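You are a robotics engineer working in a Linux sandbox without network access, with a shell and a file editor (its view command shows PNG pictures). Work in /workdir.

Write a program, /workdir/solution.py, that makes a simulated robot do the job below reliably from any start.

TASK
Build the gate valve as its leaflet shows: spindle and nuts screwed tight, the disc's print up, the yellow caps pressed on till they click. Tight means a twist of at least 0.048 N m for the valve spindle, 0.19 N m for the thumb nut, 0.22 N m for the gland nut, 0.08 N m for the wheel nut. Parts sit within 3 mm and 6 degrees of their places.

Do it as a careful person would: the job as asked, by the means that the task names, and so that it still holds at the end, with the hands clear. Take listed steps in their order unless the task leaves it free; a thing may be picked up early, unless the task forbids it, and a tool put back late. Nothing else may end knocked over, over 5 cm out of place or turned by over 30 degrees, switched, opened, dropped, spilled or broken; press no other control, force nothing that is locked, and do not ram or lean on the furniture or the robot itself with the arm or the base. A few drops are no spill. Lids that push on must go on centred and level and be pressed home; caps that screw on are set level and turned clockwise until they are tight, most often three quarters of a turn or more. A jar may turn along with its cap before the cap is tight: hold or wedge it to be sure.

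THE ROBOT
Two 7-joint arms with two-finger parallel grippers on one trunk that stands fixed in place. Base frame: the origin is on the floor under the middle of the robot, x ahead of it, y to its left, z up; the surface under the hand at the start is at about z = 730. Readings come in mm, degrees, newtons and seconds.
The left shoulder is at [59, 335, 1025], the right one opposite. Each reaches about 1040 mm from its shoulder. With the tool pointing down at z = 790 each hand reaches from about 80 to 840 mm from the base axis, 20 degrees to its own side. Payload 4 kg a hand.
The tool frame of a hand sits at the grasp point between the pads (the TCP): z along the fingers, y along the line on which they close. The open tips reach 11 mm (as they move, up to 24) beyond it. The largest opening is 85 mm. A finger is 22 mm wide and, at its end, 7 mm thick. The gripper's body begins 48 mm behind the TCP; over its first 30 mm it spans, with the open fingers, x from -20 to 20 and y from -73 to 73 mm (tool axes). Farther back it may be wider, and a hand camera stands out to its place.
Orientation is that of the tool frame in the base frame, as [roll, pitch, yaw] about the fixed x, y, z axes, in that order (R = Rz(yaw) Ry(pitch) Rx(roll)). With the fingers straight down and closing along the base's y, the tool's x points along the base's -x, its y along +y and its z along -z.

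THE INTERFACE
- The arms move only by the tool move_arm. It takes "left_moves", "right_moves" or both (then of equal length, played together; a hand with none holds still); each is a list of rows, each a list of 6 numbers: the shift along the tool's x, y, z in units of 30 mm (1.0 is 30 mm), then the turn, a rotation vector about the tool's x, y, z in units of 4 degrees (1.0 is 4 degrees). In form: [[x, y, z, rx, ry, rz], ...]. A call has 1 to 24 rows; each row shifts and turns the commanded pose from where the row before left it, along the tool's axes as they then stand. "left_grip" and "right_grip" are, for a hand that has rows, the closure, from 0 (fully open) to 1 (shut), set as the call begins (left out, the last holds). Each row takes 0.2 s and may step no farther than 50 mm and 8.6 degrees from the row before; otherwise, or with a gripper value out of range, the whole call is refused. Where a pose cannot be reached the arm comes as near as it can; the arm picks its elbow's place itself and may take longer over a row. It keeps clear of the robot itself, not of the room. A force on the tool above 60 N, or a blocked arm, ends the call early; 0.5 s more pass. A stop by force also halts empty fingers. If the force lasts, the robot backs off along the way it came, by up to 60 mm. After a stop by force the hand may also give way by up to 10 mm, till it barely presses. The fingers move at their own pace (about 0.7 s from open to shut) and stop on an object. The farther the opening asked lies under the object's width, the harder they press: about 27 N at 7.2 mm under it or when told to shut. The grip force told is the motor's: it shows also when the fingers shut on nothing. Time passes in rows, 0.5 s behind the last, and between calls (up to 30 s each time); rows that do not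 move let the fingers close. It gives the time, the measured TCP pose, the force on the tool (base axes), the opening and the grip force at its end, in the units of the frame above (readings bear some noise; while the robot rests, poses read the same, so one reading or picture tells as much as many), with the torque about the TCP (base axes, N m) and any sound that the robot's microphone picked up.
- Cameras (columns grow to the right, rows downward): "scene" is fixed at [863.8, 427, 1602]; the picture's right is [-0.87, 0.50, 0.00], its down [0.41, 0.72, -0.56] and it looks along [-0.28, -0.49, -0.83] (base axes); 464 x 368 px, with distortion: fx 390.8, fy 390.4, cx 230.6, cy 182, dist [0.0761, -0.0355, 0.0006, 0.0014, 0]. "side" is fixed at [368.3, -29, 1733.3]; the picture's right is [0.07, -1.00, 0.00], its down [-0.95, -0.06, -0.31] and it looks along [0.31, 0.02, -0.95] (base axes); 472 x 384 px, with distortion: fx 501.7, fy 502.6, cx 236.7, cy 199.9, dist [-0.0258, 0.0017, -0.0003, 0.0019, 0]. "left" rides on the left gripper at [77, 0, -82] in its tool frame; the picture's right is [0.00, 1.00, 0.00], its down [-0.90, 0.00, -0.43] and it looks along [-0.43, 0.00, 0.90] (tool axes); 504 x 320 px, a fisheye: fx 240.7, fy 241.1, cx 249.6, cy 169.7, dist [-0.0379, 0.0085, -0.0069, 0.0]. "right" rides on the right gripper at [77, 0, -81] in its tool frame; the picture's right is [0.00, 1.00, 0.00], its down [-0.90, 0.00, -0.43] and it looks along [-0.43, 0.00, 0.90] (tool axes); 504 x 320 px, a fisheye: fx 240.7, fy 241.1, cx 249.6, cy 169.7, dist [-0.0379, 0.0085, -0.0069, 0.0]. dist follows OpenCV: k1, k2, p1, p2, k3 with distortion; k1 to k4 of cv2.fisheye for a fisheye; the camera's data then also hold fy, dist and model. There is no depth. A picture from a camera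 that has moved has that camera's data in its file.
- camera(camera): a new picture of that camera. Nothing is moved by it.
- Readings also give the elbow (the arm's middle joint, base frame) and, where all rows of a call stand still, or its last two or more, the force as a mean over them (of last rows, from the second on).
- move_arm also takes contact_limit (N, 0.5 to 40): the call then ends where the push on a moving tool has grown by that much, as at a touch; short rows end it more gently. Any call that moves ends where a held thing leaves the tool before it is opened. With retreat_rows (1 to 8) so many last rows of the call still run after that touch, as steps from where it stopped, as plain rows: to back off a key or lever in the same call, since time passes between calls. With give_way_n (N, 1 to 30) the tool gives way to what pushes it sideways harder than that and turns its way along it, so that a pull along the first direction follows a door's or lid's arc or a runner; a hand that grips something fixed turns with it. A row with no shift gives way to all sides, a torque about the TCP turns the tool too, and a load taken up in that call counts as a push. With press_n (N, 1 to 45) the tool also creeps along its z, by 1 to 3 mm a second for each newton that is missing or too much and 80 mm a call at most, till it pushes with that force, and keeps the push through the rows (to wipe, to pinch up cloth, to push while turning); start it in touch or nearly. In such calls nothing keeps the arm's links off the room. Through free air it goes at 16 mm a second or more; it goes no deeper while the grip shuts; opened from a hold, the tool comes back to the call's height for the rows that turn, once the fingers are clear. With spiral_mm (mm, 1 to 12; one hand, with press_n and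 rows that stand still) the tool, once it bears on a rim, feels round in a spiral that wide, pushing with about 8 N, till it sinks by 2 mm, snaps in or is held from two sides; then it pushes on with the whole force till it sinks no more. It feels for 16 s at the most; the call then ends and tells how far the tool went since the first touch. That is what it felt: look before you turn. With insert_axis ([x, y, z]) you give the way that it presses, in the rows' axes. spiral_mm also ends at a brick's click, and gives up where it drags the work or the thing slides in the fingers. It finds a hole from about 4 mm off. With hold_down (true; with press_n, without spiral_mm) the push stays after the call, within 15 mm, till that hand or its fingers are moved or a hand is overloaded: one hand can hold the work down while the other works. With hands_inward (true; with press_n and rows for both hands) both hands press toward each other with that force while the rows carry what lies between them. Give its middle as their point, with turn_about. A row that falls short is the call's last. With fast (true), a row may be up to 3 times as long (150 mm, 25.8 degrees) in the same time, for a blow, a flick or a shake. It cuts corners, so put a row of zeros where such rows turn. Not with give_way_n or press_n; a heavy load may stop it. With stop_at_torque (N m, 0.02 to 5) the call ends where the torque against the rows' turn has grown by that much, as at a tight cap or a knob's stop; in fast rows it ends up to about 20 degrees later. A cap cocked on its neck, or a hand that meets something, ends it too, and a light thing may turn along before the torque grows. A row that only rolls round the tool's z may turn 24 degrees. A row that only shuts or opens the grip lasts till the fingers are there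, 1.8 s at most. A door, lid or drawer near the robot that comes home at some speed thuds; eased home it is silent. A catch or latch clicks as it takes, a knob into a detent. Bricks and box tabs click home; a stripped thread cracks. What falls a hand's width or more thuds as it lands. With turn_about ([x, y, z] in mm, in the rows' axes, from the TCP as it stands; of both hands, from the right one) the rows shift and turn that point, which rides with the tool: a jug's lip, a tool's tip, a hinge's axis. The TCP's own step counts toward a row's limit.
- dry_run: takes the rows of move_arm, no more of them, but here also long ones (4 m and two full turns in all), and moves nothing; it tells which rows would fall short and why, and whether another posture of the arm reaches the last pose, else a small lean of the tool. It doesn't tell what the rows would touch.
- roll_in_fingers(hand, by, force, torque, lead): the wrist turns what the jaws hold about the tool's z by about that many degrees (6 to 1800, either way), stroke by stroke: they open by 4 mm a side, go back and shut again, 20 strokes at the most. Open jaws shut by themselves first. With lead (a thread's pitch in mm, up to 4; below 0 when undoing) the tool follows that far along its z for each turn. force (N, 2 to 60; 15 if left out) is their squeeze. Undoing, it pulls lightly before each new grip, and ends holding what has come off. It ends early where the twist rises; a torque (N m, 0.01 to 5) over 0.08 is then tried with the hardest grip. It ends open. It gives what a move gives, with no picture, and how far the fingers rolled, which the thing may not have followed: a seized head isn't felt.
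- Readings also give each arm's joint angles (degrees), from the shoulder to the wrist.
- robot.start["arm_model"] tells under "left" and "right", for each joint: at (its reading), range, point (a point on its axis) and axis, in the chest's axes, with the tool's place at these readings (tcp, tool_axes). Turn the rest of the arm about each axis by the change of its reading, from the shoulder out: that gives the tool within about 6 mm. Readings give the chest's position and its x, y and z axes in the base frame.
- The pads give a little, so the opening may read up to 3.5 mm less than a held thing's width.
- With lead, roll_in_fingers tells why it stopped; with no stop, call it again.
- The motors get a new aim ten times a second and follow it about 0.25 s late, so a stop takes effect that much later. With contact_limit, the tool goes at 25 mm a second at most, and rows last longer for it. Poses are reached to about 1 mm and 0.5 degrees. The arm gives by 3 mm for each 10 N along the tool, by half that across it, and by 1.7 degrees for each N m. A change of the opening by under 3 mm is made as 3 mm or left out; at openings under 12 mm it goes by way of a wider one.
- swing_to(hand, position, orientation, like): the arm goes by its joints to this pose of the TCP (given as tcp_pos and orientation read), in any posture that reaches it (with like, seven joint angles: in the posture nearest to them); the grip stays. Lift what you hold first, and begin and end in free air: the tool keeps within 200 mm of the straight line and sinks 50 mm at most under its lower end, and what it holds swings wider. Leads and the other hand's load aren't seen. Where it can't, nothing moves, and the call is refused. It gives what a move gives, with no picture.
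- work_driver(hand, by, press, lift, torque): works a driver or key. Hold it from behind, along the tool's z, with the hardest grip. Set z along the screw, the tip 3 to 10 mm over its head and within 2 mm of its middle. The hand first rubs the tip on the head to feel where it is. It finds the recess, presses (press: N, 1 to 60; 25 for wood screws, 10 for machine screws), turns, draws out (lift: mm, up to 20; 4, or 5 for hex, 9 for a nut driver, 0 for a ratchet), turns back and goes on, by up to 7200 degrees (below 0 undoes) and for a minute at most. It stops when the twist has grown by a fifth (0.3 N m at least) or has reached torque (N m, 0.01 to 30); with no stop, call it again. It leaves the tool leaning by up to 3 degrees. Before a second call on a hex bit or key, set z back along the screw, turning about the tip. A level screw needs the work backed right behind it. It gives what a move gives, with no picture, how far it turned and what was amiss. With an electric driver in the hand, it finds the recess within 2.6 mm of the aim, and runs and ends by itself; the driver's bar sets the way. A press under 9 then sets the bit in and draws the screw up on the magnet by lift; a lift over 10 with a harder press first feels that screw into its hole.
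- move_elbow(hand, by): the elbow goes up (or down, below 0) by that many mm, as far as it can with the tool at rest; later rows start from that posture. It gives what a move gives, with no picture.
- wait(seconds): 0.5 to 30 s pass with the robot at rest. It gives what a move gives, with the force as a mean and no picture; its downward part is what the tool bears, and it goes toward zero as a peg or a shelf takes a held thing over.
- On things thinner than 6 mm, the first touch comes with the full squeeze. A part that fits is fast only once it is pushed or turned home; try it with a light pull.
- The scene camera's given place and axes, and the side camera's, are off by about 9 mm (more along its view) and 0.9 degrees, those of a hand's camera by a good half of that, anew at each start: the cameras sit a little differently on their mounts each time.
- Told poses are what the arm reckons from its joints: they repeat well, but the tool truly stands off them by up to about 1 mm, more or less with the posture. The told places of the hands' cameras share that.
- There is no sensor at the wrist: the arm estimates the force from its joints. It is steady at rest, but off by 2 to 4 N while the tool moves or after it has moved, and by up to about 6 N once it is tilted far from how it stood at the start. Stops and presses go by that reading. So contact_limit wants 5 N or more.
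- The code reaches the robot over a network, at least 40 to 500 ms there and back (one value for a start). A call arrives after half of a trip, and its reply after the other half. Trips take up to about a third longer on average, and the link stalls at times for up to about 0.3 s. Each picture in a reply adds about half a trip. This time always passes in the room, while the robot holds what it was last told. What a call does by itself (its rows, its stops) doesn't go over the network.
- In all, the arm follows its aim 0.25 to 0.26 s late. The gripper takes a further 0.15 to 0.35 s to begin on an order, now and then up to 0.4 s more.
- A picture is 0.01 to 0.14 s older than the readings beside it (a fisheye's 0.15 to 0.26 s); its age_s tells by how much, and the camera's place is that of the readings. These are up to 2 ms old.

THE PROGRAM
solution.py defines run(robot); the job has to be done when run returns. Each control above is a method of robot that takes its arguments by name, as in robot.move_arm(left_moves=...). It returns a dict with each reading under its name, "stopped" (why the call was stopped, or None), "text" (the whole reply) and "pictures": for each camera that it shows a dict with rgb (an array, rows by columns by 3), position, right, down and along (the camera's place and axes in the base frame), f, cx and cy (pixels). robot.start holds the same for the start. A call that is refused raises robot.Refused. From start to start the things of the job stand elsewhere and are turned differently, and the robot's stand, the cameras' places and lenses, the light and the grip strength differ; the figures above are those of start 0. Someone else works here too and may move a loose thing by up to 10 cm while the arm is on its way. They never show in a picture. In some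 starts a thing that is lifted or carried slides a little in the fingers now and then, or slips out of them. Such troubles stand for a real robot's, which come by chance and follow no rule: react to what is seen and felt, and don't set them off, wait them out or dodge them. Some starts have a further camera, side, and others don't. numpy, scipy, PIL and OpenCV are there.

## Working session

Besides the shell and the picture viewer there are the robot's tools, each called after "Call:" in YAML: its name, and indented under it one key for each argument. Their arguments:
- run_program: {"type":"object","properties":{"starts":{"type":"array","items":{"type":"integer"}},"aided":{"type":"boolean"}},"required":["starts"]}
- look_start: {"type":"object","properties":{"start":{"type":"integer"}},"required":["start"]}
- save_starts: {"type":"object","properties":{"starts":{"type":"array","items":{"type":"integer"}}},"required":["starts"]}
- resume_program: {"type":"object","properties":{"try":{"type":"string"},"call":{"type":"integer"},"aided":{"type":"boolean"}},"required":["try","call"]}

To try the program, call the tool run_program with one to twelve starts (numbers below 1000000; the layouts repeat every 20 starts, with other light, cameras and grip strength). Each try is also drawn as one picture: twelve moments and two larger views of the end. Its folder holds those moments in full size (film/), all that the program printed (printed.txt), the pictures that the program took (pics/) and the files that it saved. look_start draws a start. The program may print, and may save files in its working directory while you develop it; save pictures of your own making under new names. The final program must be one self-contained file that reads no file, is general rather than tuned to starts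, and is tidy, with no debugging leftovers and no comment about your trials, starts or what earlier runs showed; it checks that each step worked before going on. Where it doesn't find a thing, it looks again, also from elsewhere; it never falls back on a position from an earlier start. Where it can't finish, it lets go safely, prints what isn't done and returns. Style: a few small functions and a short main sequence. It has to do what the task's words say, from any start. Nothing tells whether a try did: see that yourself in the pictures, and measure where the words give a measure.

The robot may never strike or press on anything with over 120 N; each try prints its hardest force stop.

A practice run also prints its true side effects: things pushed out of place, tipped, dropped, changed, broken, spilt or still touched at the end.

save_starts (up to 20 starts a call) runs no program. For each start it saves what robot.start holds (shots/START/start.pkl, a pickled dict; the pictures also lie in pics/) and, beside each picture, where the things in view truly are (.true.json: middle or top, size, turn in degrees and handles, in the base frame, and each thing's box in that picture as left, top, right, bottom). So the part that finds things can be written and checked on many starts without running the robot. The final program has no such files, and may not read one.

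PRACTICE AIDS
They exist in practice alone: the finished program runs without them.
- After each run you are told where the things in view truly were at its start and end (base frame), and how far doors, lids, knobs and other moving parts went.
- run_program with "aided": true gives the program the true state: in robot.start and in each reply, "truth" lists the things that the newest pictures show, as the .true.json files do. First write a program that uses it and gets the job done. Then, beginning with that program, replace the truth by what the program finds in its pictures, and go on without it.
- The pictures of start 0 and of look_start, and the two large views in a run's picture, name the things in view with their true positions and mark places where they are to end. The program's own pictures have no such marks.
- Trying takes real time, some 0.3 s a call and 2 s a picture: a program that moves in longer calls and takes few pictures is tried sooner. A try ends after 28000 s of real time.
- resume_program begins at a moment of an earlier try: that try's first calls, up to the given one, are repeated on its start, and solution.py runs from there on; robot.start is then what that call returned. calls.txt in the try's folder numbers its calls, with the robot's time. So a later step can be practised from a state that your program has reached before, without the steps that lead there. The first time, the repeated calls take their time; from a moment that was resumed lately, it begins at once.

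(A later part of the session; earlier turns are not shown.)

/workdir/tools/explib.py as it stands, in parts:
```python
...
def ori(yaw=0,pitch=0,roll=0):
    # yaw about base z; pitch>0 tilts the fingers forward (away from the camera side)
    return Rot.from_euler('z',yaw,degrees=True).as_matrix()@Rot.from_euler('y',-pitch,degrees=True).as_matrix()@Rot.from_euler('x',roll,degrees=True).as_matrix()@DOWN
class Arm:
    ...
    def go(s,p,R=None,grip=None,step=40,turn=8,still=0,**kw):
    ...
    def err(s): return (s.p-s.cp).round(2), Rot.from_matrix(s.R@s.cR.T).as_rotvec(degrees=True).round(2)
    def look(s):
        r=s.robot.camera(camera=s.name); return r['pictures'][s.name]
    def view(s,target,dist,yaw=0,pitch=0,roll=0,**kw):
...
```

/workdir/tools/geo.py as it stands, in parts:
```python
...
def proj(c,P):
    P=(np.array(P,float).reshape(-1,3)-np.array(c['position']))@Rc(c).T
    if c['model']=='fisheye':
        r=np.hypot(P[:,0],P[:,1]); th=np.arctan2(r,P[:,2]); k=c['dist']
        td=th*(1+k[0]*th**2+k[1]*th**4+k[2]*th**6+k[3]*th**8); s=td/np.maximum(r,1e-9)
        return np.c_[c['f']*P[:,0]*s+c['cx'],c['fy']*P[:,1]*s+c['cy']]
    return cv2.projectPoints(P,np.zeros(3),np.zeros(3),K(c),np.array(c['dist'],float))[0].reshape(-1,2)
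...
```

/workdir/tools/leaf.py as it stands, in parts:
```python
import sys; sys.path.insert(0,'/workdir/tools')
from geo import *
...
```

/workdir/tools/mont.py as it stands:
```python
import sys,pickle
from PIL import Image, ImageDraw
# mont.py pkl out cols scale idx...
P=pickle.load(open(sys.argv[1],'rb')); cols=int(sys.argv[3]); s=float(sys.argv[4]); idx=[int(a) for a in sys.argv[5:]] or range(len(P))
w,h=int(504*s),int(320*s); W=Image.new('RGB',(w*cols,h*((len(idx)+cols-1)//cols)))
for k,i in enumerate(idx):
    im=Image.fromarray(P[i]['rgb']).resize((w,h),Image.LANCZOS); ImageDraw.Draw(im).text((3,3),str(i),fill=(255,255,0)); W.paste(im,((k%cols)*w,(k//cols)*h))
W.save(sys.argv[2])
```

View /workdir/view/a.png

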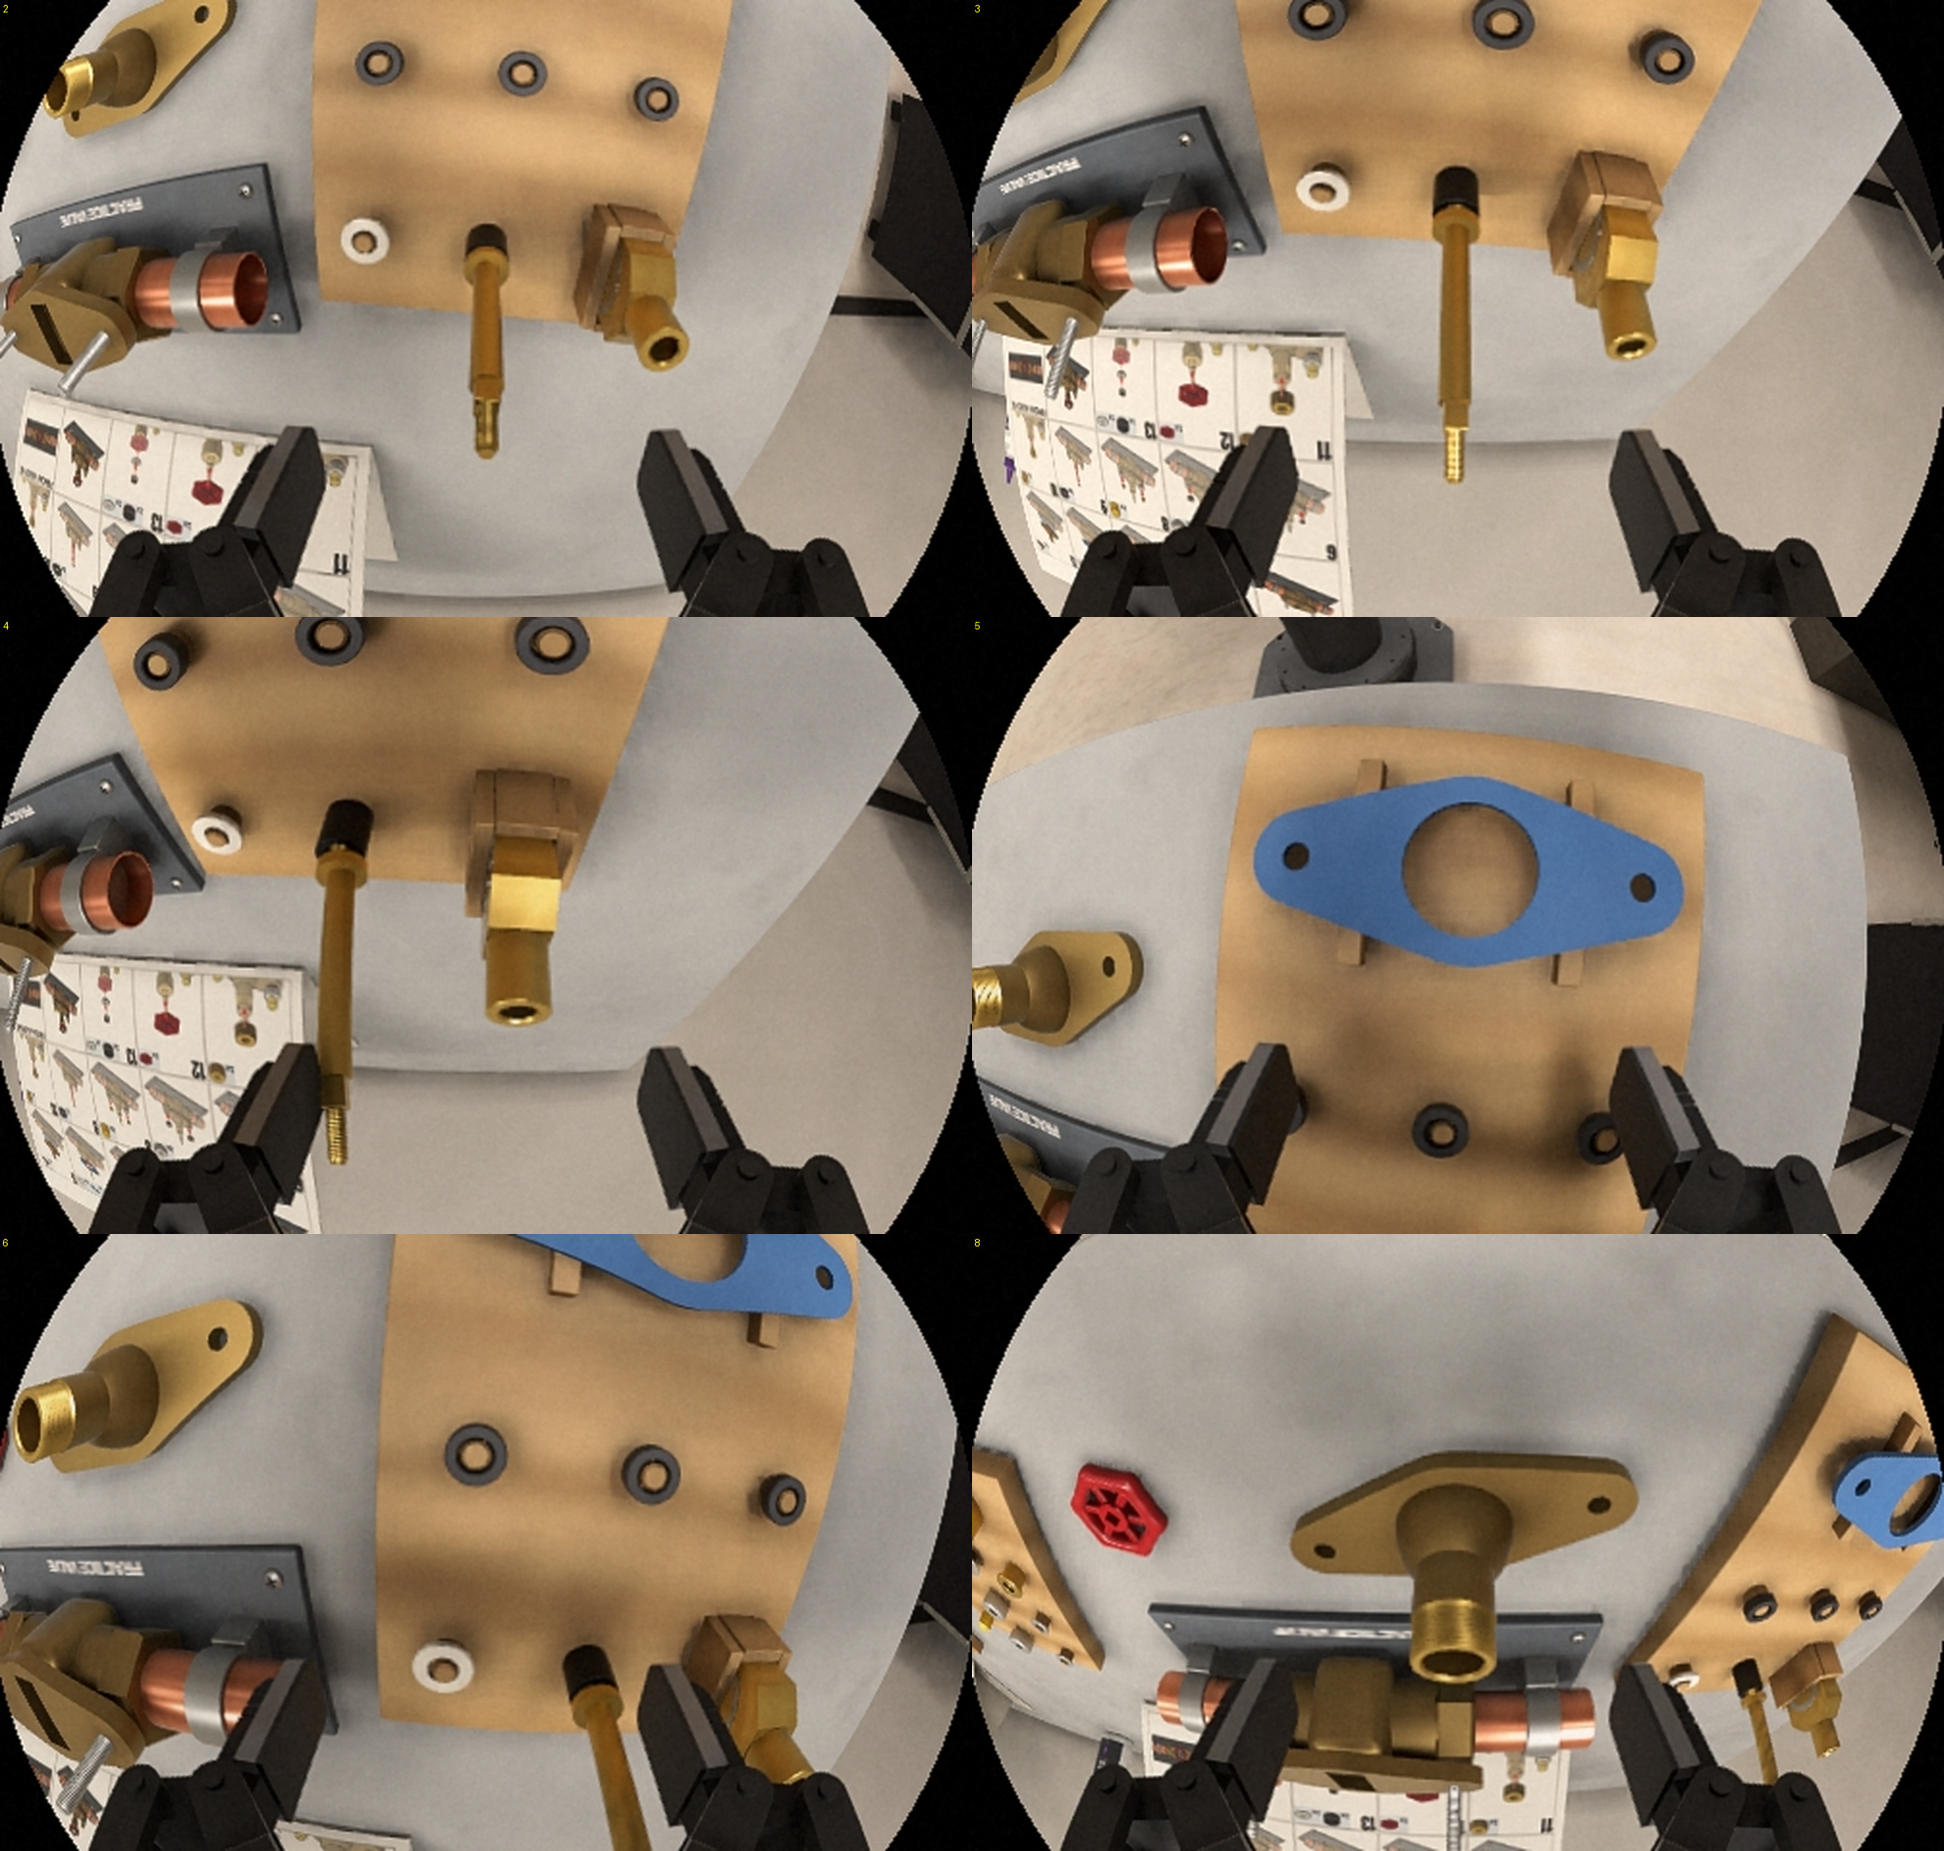

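View /workdir/view/b.png

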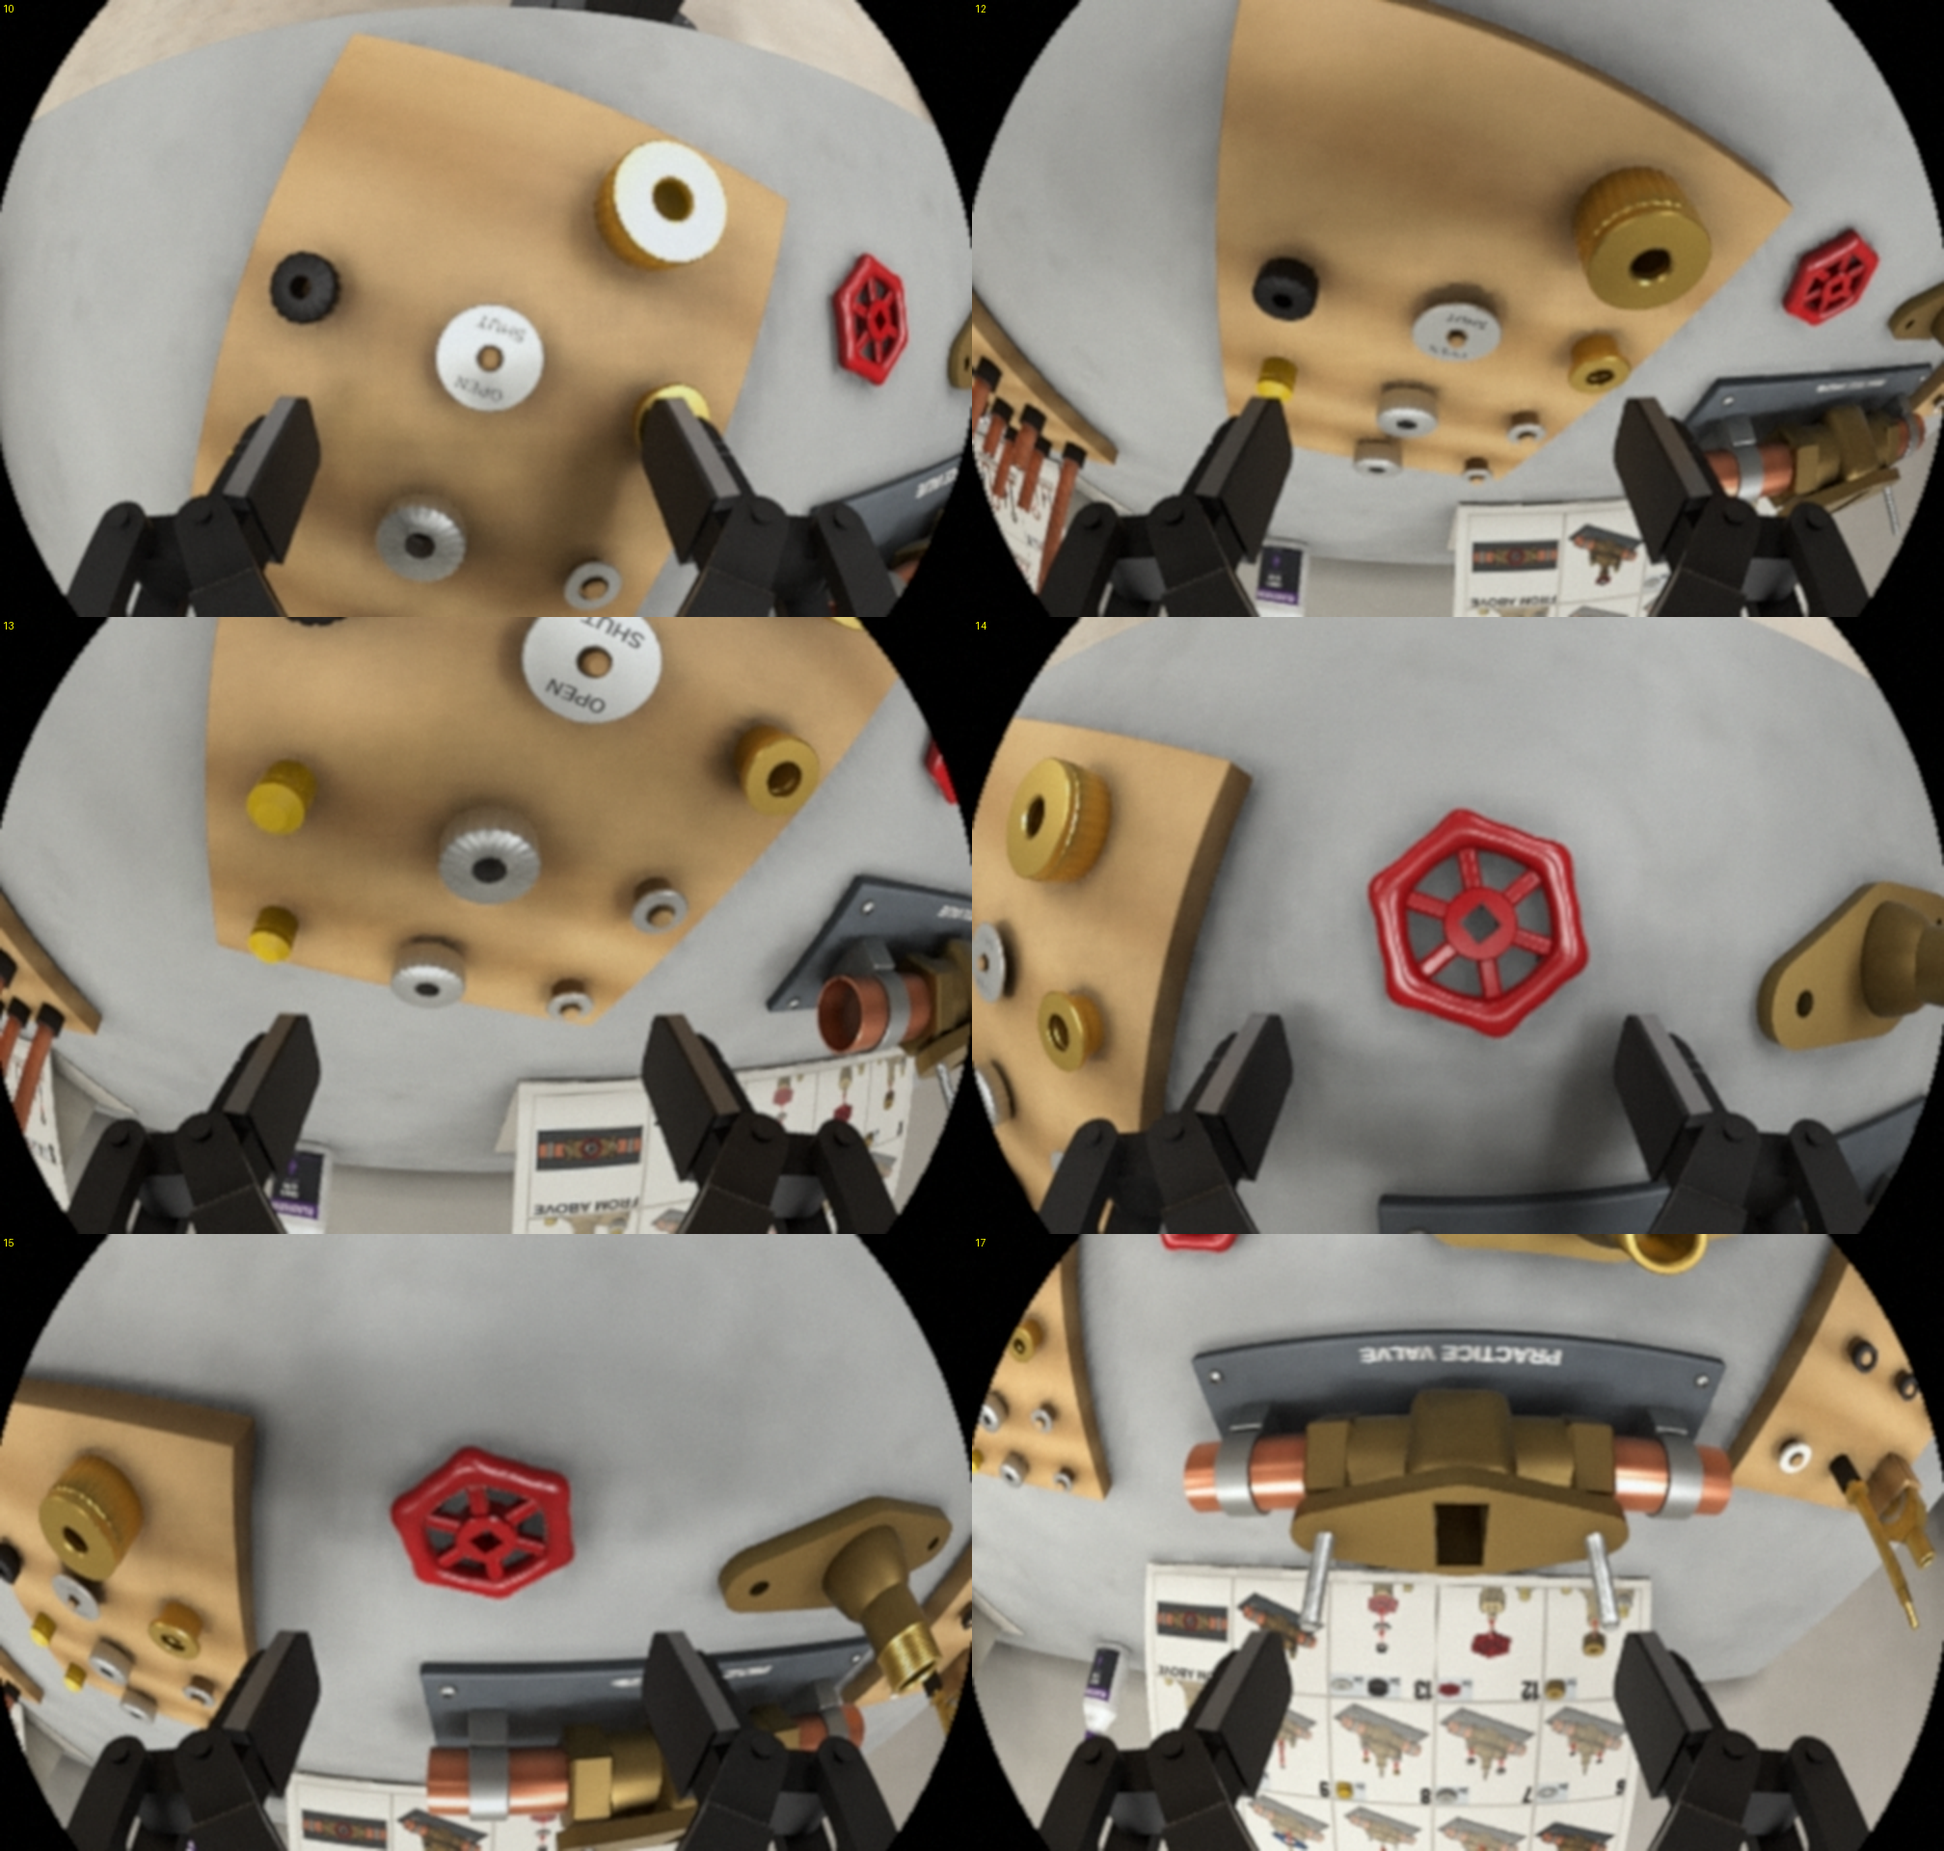

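```bash
cd /workdir; cat >> tools/geo.py <<'EOF'
def plan(c,x0,x1,y0,y1,z,res):
    # top view: rows = x from x1 down to x0, cols = y from y1 down to y0
    xs=np.arange(x1,x0,-res); ys=np.arange(y1,y0,-res)
    X,Y=np.meshgrid(xs,ys,indexing='ij'); uv=proj(c,np.c_[X.ravel(),Y.ravel(),np.full(X.size,z)]).astype(np.float32)
    return cv2.remap(c['rgb'],uv[:,0].reshape(X.shape),uv[:,1].reshape(X.shape),cv2.INTER_CUBIC)
def truth(s):
    import glob
    T={}
    for f in glob.glob(f'/workdir/shots/{s}/pics/*.true.json'):
        for t in json.load(open(f))['things']: T[(t['name'],tuple(t['centre']))]=t
    return list(T.values())
EOF
python3 - <<'EOF'
import sys; sys.path.insert(0,'/workdir/tools')
from geo import *
from PIL import Image
W=np.zeros((5*200,4*360,3),np.uint8)
for s in range(20):
    d=pickle.load(open(f'shots/{s}/start.pkl','rb'))['pictures']
    c=max([d['scene'],d['side']],key=lambda c:-c['along'][2]*c['f']/(c['position'][2]-730))
    im=plan(c,630,830,-180,180,820,1).copy()
    for x in range(650,830,50): cv2.line(im,(0,830-x),(359,830-x),(0,255,0) if x==700 else (0,120,0),1)
    for y in range(-150,180,50): cv2.line(im,(180-y,0),(180-y,199),(0,255,0) if y==0 else (0,120,0),1)
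    cv2.putText(im,str(s),(3,15),0,.5,(255,0,0),2)
    W[(s//4)*200:(s//4+1)*200,(s%4)*360:(s%4+1)*360]=im
Image.fromarray(W).save('view/a.png')
EOF
```

```text
(no output)
```

View /workdir/view/a.png

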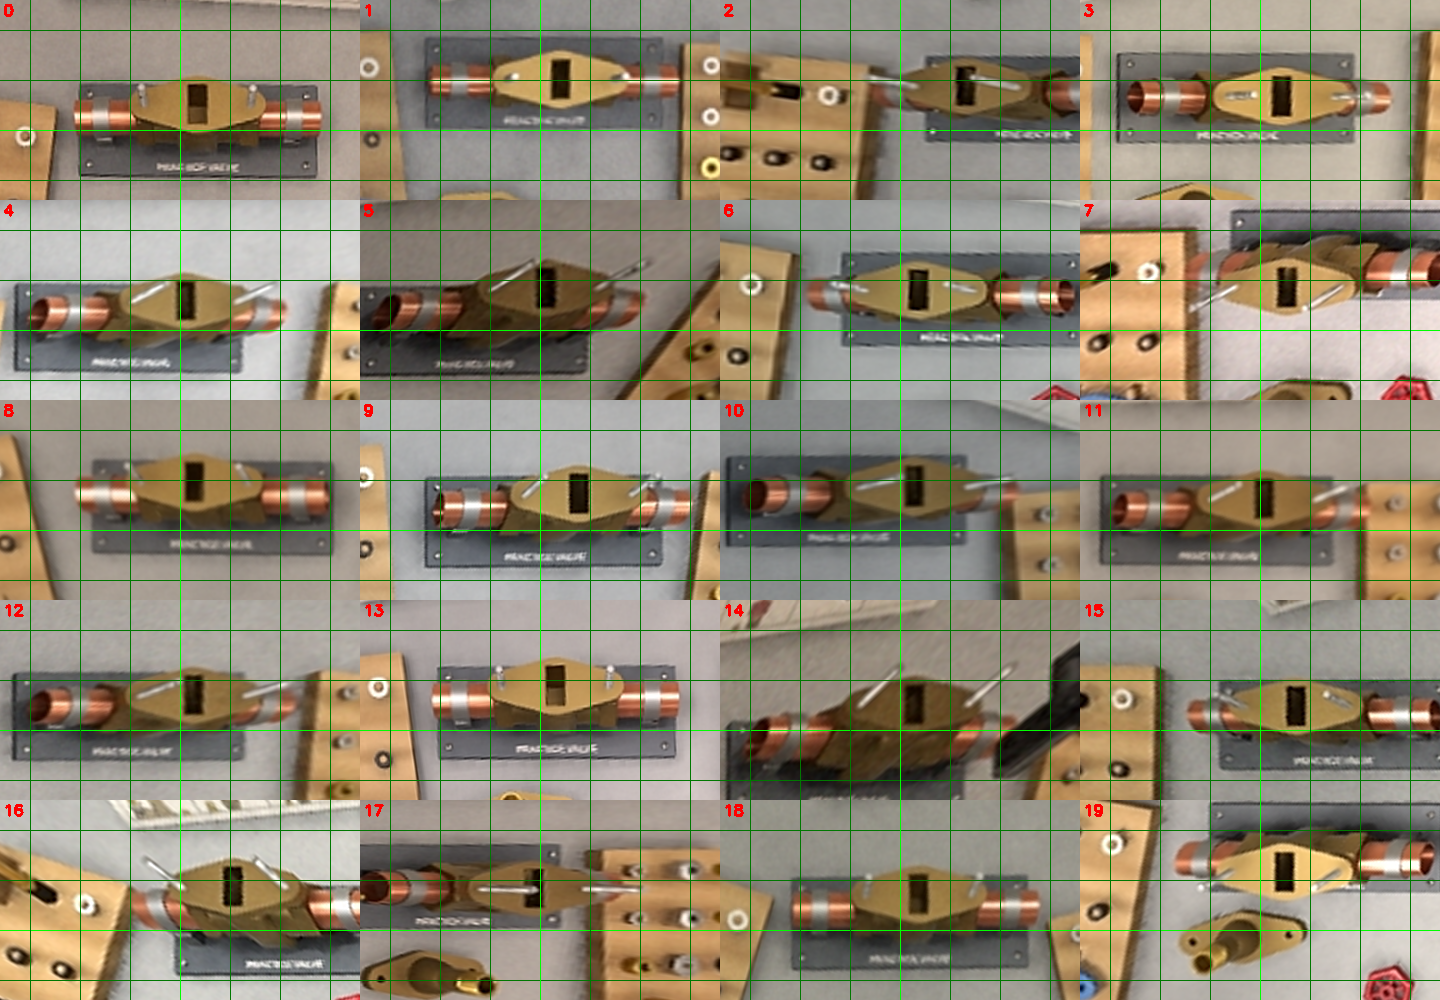

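```bash
cd /workdir; cat >> tools/explib.py <<'EOF'
def up(psi,lean): return ori(psi+180,-lean)
def camto(A,cam,R,**k): return A.go(np.array(cam,float)-R@np.array([77,0,-82.]),R,**k)
def snap(A,pics):
    r=A.robot.camera(camera=A.name); p=r['pictures'][A.name]; p['tcp']=A.p.copy(); p['R']=A.R.copy(); p['hand']=A.name; p['w']=A.w; p['q']=A.r[A.name+'_joint angles']; p['truth']=r.get('truth'); pics.append(p); return p
EOF
cat > solution.py <<'EOF'
import sys, os
sys.path.insert(0,'/workdir/tools')
from explib import *
def run(robot):
    R=Arm(robot,'right'); L=Arm(robot,'left')
    pics=[]; t0=time.time()
    def shot(A,target,dist,psi,lean,grip=None):
        Rr=up(psi,lean); al=Rr@np.array([-0.43,0,0.903])
        camto(A,np.array(target)-al*dist,Rr,grip=grip,still=2); snap(A,pics); print(len(pics)-1,A.p,A.err(),A.r['stopped'],A.r[A.name+'_joint angles'],A.w,A.F,A.T)
    for A,s in [(L,1),(R,-1)]:
        A.go([480,s*300,1000],ori(s*90)); A.go([520,s*280,980],up(0,25))
        if s>0:
            shot(A,[650,230,750],330,0,25)
            shot(A,[620,230,750],260,40,20)
            shot(A,[620,230,750],260,-50,30)
            shot(A,[620,230,750],280,0,0)
            shot(A,[690,230,750],280,0,45)
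            shot(A,[580,238,750],170,0,25)
            A.go([620,230,930])
            shot(A,[732,245,850],170,0,25)
            A.go([620,200,930])
            shot(A,[621,33,760],200,-30,25)
            shot(A,[621,33,760],220,-70,30)
        else:
            shot(A,[660,-290,750],330,0,25)
            shot(A,[660,-290,750],220,50,25)
            shot(A,[660,-290,750],220,-50,30)
            shot(A,[630,-290,750],220,0,0)
            shot(A,[660,-290,750],220,0,45)
            shot(A,[620,-285,757],150,0,25)
            shot(A,[705,-320,757],150,0,25)
            shot(A,[611,-122,740],150,20,25)
        A.go([620,s*100,950])
        shot(A,[729,-20,820],260,-s*25,25)
        shot(A,[729,-20,820],200,0,25)
        shot(A,[729,-20,820],200,-s*70,35)
        shot(A,[729,-20,820],210,0,50)
        A.go([560,s*100,950],up(0,25))
        for g in [0,0.3,0.55,0.75,1]:
            shot(A,[610,s*100-(0 if s>0 else 40),730],290,0,25,grip=g)
        A.go([480,s*330,1000],up(0,10),grip=0)
    pickle.dump(pics,open('cal.pkl','wb')); print(time.time()-t0)
EOF
```

```text
(no output)
```

Call:
run_program:
  starts: [0]

```text
start 0: the program ran to its end; ended at 123 s after 82 calls; force stops 0; side effects: none; picture: runs/006_start0/film.png
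truly, at the start (base frame, mm): gate wedge middle [735.0, 276.0, 785.0], turned -96.0 degrees; thrust washer middle [724.0, 163.0, 757.0], turned -96.0 degrees; bonnet gasket middle [571.0, 238.0, 758.0], turned -96.0 degrees; valve bonnet middle [621.0, 33.0, 762.0], turned -76.0 degrees; bonnet washer middle [744.0, -276.0, 757.0], turned -110.0 degrees; bonnet washer middle [692.0, -257.0, 757.0], turned -110.0 degrees; packing ring middle [660.0, 283.0, 757.0], turned -96.0 degrees; packing ring middle [654.0, 229.0, 757.0], turned -96.0 degrees; packing ring middle [648.0, 176.0, 757.0], turned -96.0 degrees; packing gland middle [640.0, -238.0, 754.0], turned -110.0 degrees; spare handwheel middle [611.0, -122.0, 734.0], turned -49.0 degrees; wheel disc middle [622.0, -288.0, 757.0], turned -110.0 degrees; valve spindle middle [730.0, 216.0, 807.0], turned -96.0 degrees; thumb nut middle [725.0, -326.0, 755.0], turned -110.0 degrees; stud cap middle [706.0, -377.0, 755.0], turned -110.0 degrees; thumb nut middle [673.0, -307.0, 755.0], turned -110.0 degrees
truly, at the end (base frame, mm): gate wedge middle [735.0, 276.0, 785.0], turned -96.0 degrees; thrust washer middle [724.0, 163.0, 757.0], turned -96.0 degrees; bonnet gasket middle [571.0, 238.0, 758.0], turned -96.0 degrees; valve bonnet middle [621.0, 33.0, 762.0], turned -76.0 degrees; bonnet washer middle [744.0, -276.0, 757.0], turned -110.0 degrees; bonnet washer middle [692.0, -257.0, 757.0], turned -110.0 degrees; packing ring middle [660.0, 283.0, 757.0], turned -96.0 degrees; packing ring middle [654.0, 229.0, 757.0], turned -96.0 degrees; packing ring middle [648.0, 176.0, 757.0], turned -96.0 degrees; packing gland middle [640.0, -238.0, 754.0], turned -110.0 degrees; spare handwheel middle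 [611.0, -122.0, 734.0], turned -49.0 degrees; wheel disc middle [622.0, -288.0, 757.0], turned -110.0 degrees; valve spindle middle [730.0, 216.0, 807.0], turned -96.0 degrees; thumb nut middle [725.0, -326.0, 755.0], turned -110.0 degrees; stud cap middle [706.0, -377.0, 755.0], turned -110.0 degrees; thumb nut middle [673.0, -307.0, 755.0], turned -110.0 degrees
-1.4, 37.1, -67.3] 85.1 [-0.7 -4.9 -0.1] [ 0.37 -0.09  0.41]
21 [ 647.2 -290.4  866. ] (array([-0.4 , -0.4 , -0.66]), array([ 0.2, -0.1,  0. ])) None [6.6, 46.5, 5.8, 69.8, -4.9, 63.8, -0.4] 85.1 [-1.7  2.2  0.7] [-0.36 -0.31  0.02]
22 [ 589.5 -289.3  844.2] (array([-0.45,  0.7 , -0.74]), array([ 0.14,  0.2 , -0.06])) None [10.9, 34.9, 5.1, 131.8, -5.2, -31.2, -2.6] 85.1 [-2.6 -4.6 -1.9] [ 0.44 -0.51  0.63]
23 [ 585.3 -284.7  799.7] (array([-0.78,  0.3 , -0.46]), array([-0.18,  0.  , -0.08])) None [10.3, 37.1, 5.3, 116.0, -5.1, 2.2, -1.7] 85.1 [-1.5 -1.   1.1] [ 0.07 -0.22  0.12]
24 [ 670.7 -319.9  799.4] (array([-0.38,  0.1 , -0.76]), array([-0.18,  0.  , -0.08])) None [2.4, 43.4, 2.0, 99.3, -3.2, 12.2, 1.7] 85.1 [-2.2 -2.3 -0.2] [ 0.18 -0.25  0.24]
25 [ 578.6 -133.6  782.8] (array([-0.53,  0.  , -0.36]), array([-0.03,  0.09, -0.1 ])) None [21.2, 41.2, 0.6, 110.9, -1.7, 3.1, 0.8] 85.1 [-0.1 -1.5 -1.5] [0.19 0.1  0.14]
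26 [698.9 -33.7 972.1] (array([-0.17,  0.26, -1.07]), array([-0.04,  0.09, -0.1 ])) None [25.4, 40.4, 1.4, 66.5, -1.3, 48.1, 0.9] 85.1 [-0.3 -3.7 -1.4] [0.44 0.13 0.11]
27 [695.  -20.  912.7] (array([-0.49, -0.  , -0.47]), array([ 0.09,  0.2 , -0.06])) None [39.3, 46.5, 16.1, 67.2, 0.7, 45.7, -30.7] 85.1 [-1.3 -3.2  0.9] [ 0.4  -0.07  0.31]
28 [711.6 -66.4 904.6] (array([-0.58, -0.18, -1.33]), array([0.21, 0.27, 0.13])) None [-7.7, 55.0, -37.6, 66.3, 0.4, 45.6, 58.9] 85.1 [-2.3  0.9  0.5] [-0.22 -0.11 -0.19]
29 [654.8 -19.8 898.9] (array([-0.3 ,  0.2 , -0.47]), array([ 0.06, -0.  , -0.02])) None [71.3, 49.8, 50.1, 101.4, -46.6, 2.6, -1.0] 85.1 [-2.  -5.7 -1.1] [ 0.47 -0.26  0.61]
30 [ 576.6 -139.7  912.9] (array([-0.61,  0.3 , -0.28]), array([ 0. ,  0.1, -0.3])) None [62.1, 35.5, 54.6, 104.8, -38.8, 33.1, 9.8] 85.1 [-1.  -2.5  0.5] [0.37 0.05 0.23]
31 [ 576.5 -139.6  912.9] (array([-0.71,  0.4 , -0.28]), array([ 0. ,  0.1, -0.3])) None [62.1, 35.5, 54.6, 104.8, -38.8, 33.1, 9.8] 59.2 [-1.1 -2.5  0.5] [0.38 0.04 0.23]
32 [ 576.5 -139.6  912.9] (array([-0.71,  0.4 , -0.28]), array([ 0. ,  0.1, -0.3])) None [62.1, 35.5, 54.6, 104.8, -38.8, 33.1, 9.8] 38.1 [-1.1 -2.5  0.5] [0.37 0.04 0.24]
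33 [ 576.5 -139.6  912.9] (array([-0.71,  0.4 , -0.28]), array([ 0. ,  0.1, -0.3])) None [62.1, 35.5, 54.6, 104.8, -38.8, 33.1, 9.8] 21.1 [-1.  -2.5  0.5] [0.38 0.04 0.24]
34 [ 576.5 -139.6  912.9] (array([-0.71,  0.4 , -0.28]), array([ 0. ,  0.1, -0.3])) None [62.1, 35.5, 54.6, 104.8, -38.8, 33.1, 9.8] 0.0 [-1.1 -2.5  0.5] [0.38 0.03 0.24]
166.31371808052063
```

```bash
cd /workdir; python3 tools/mont.py runs/006_start0/cal.pkl view/a.png 4 0.9 0 2 4 6 7 9 10 11 12 14 16 17 18 23 26 27
```

```text
(no output)
```

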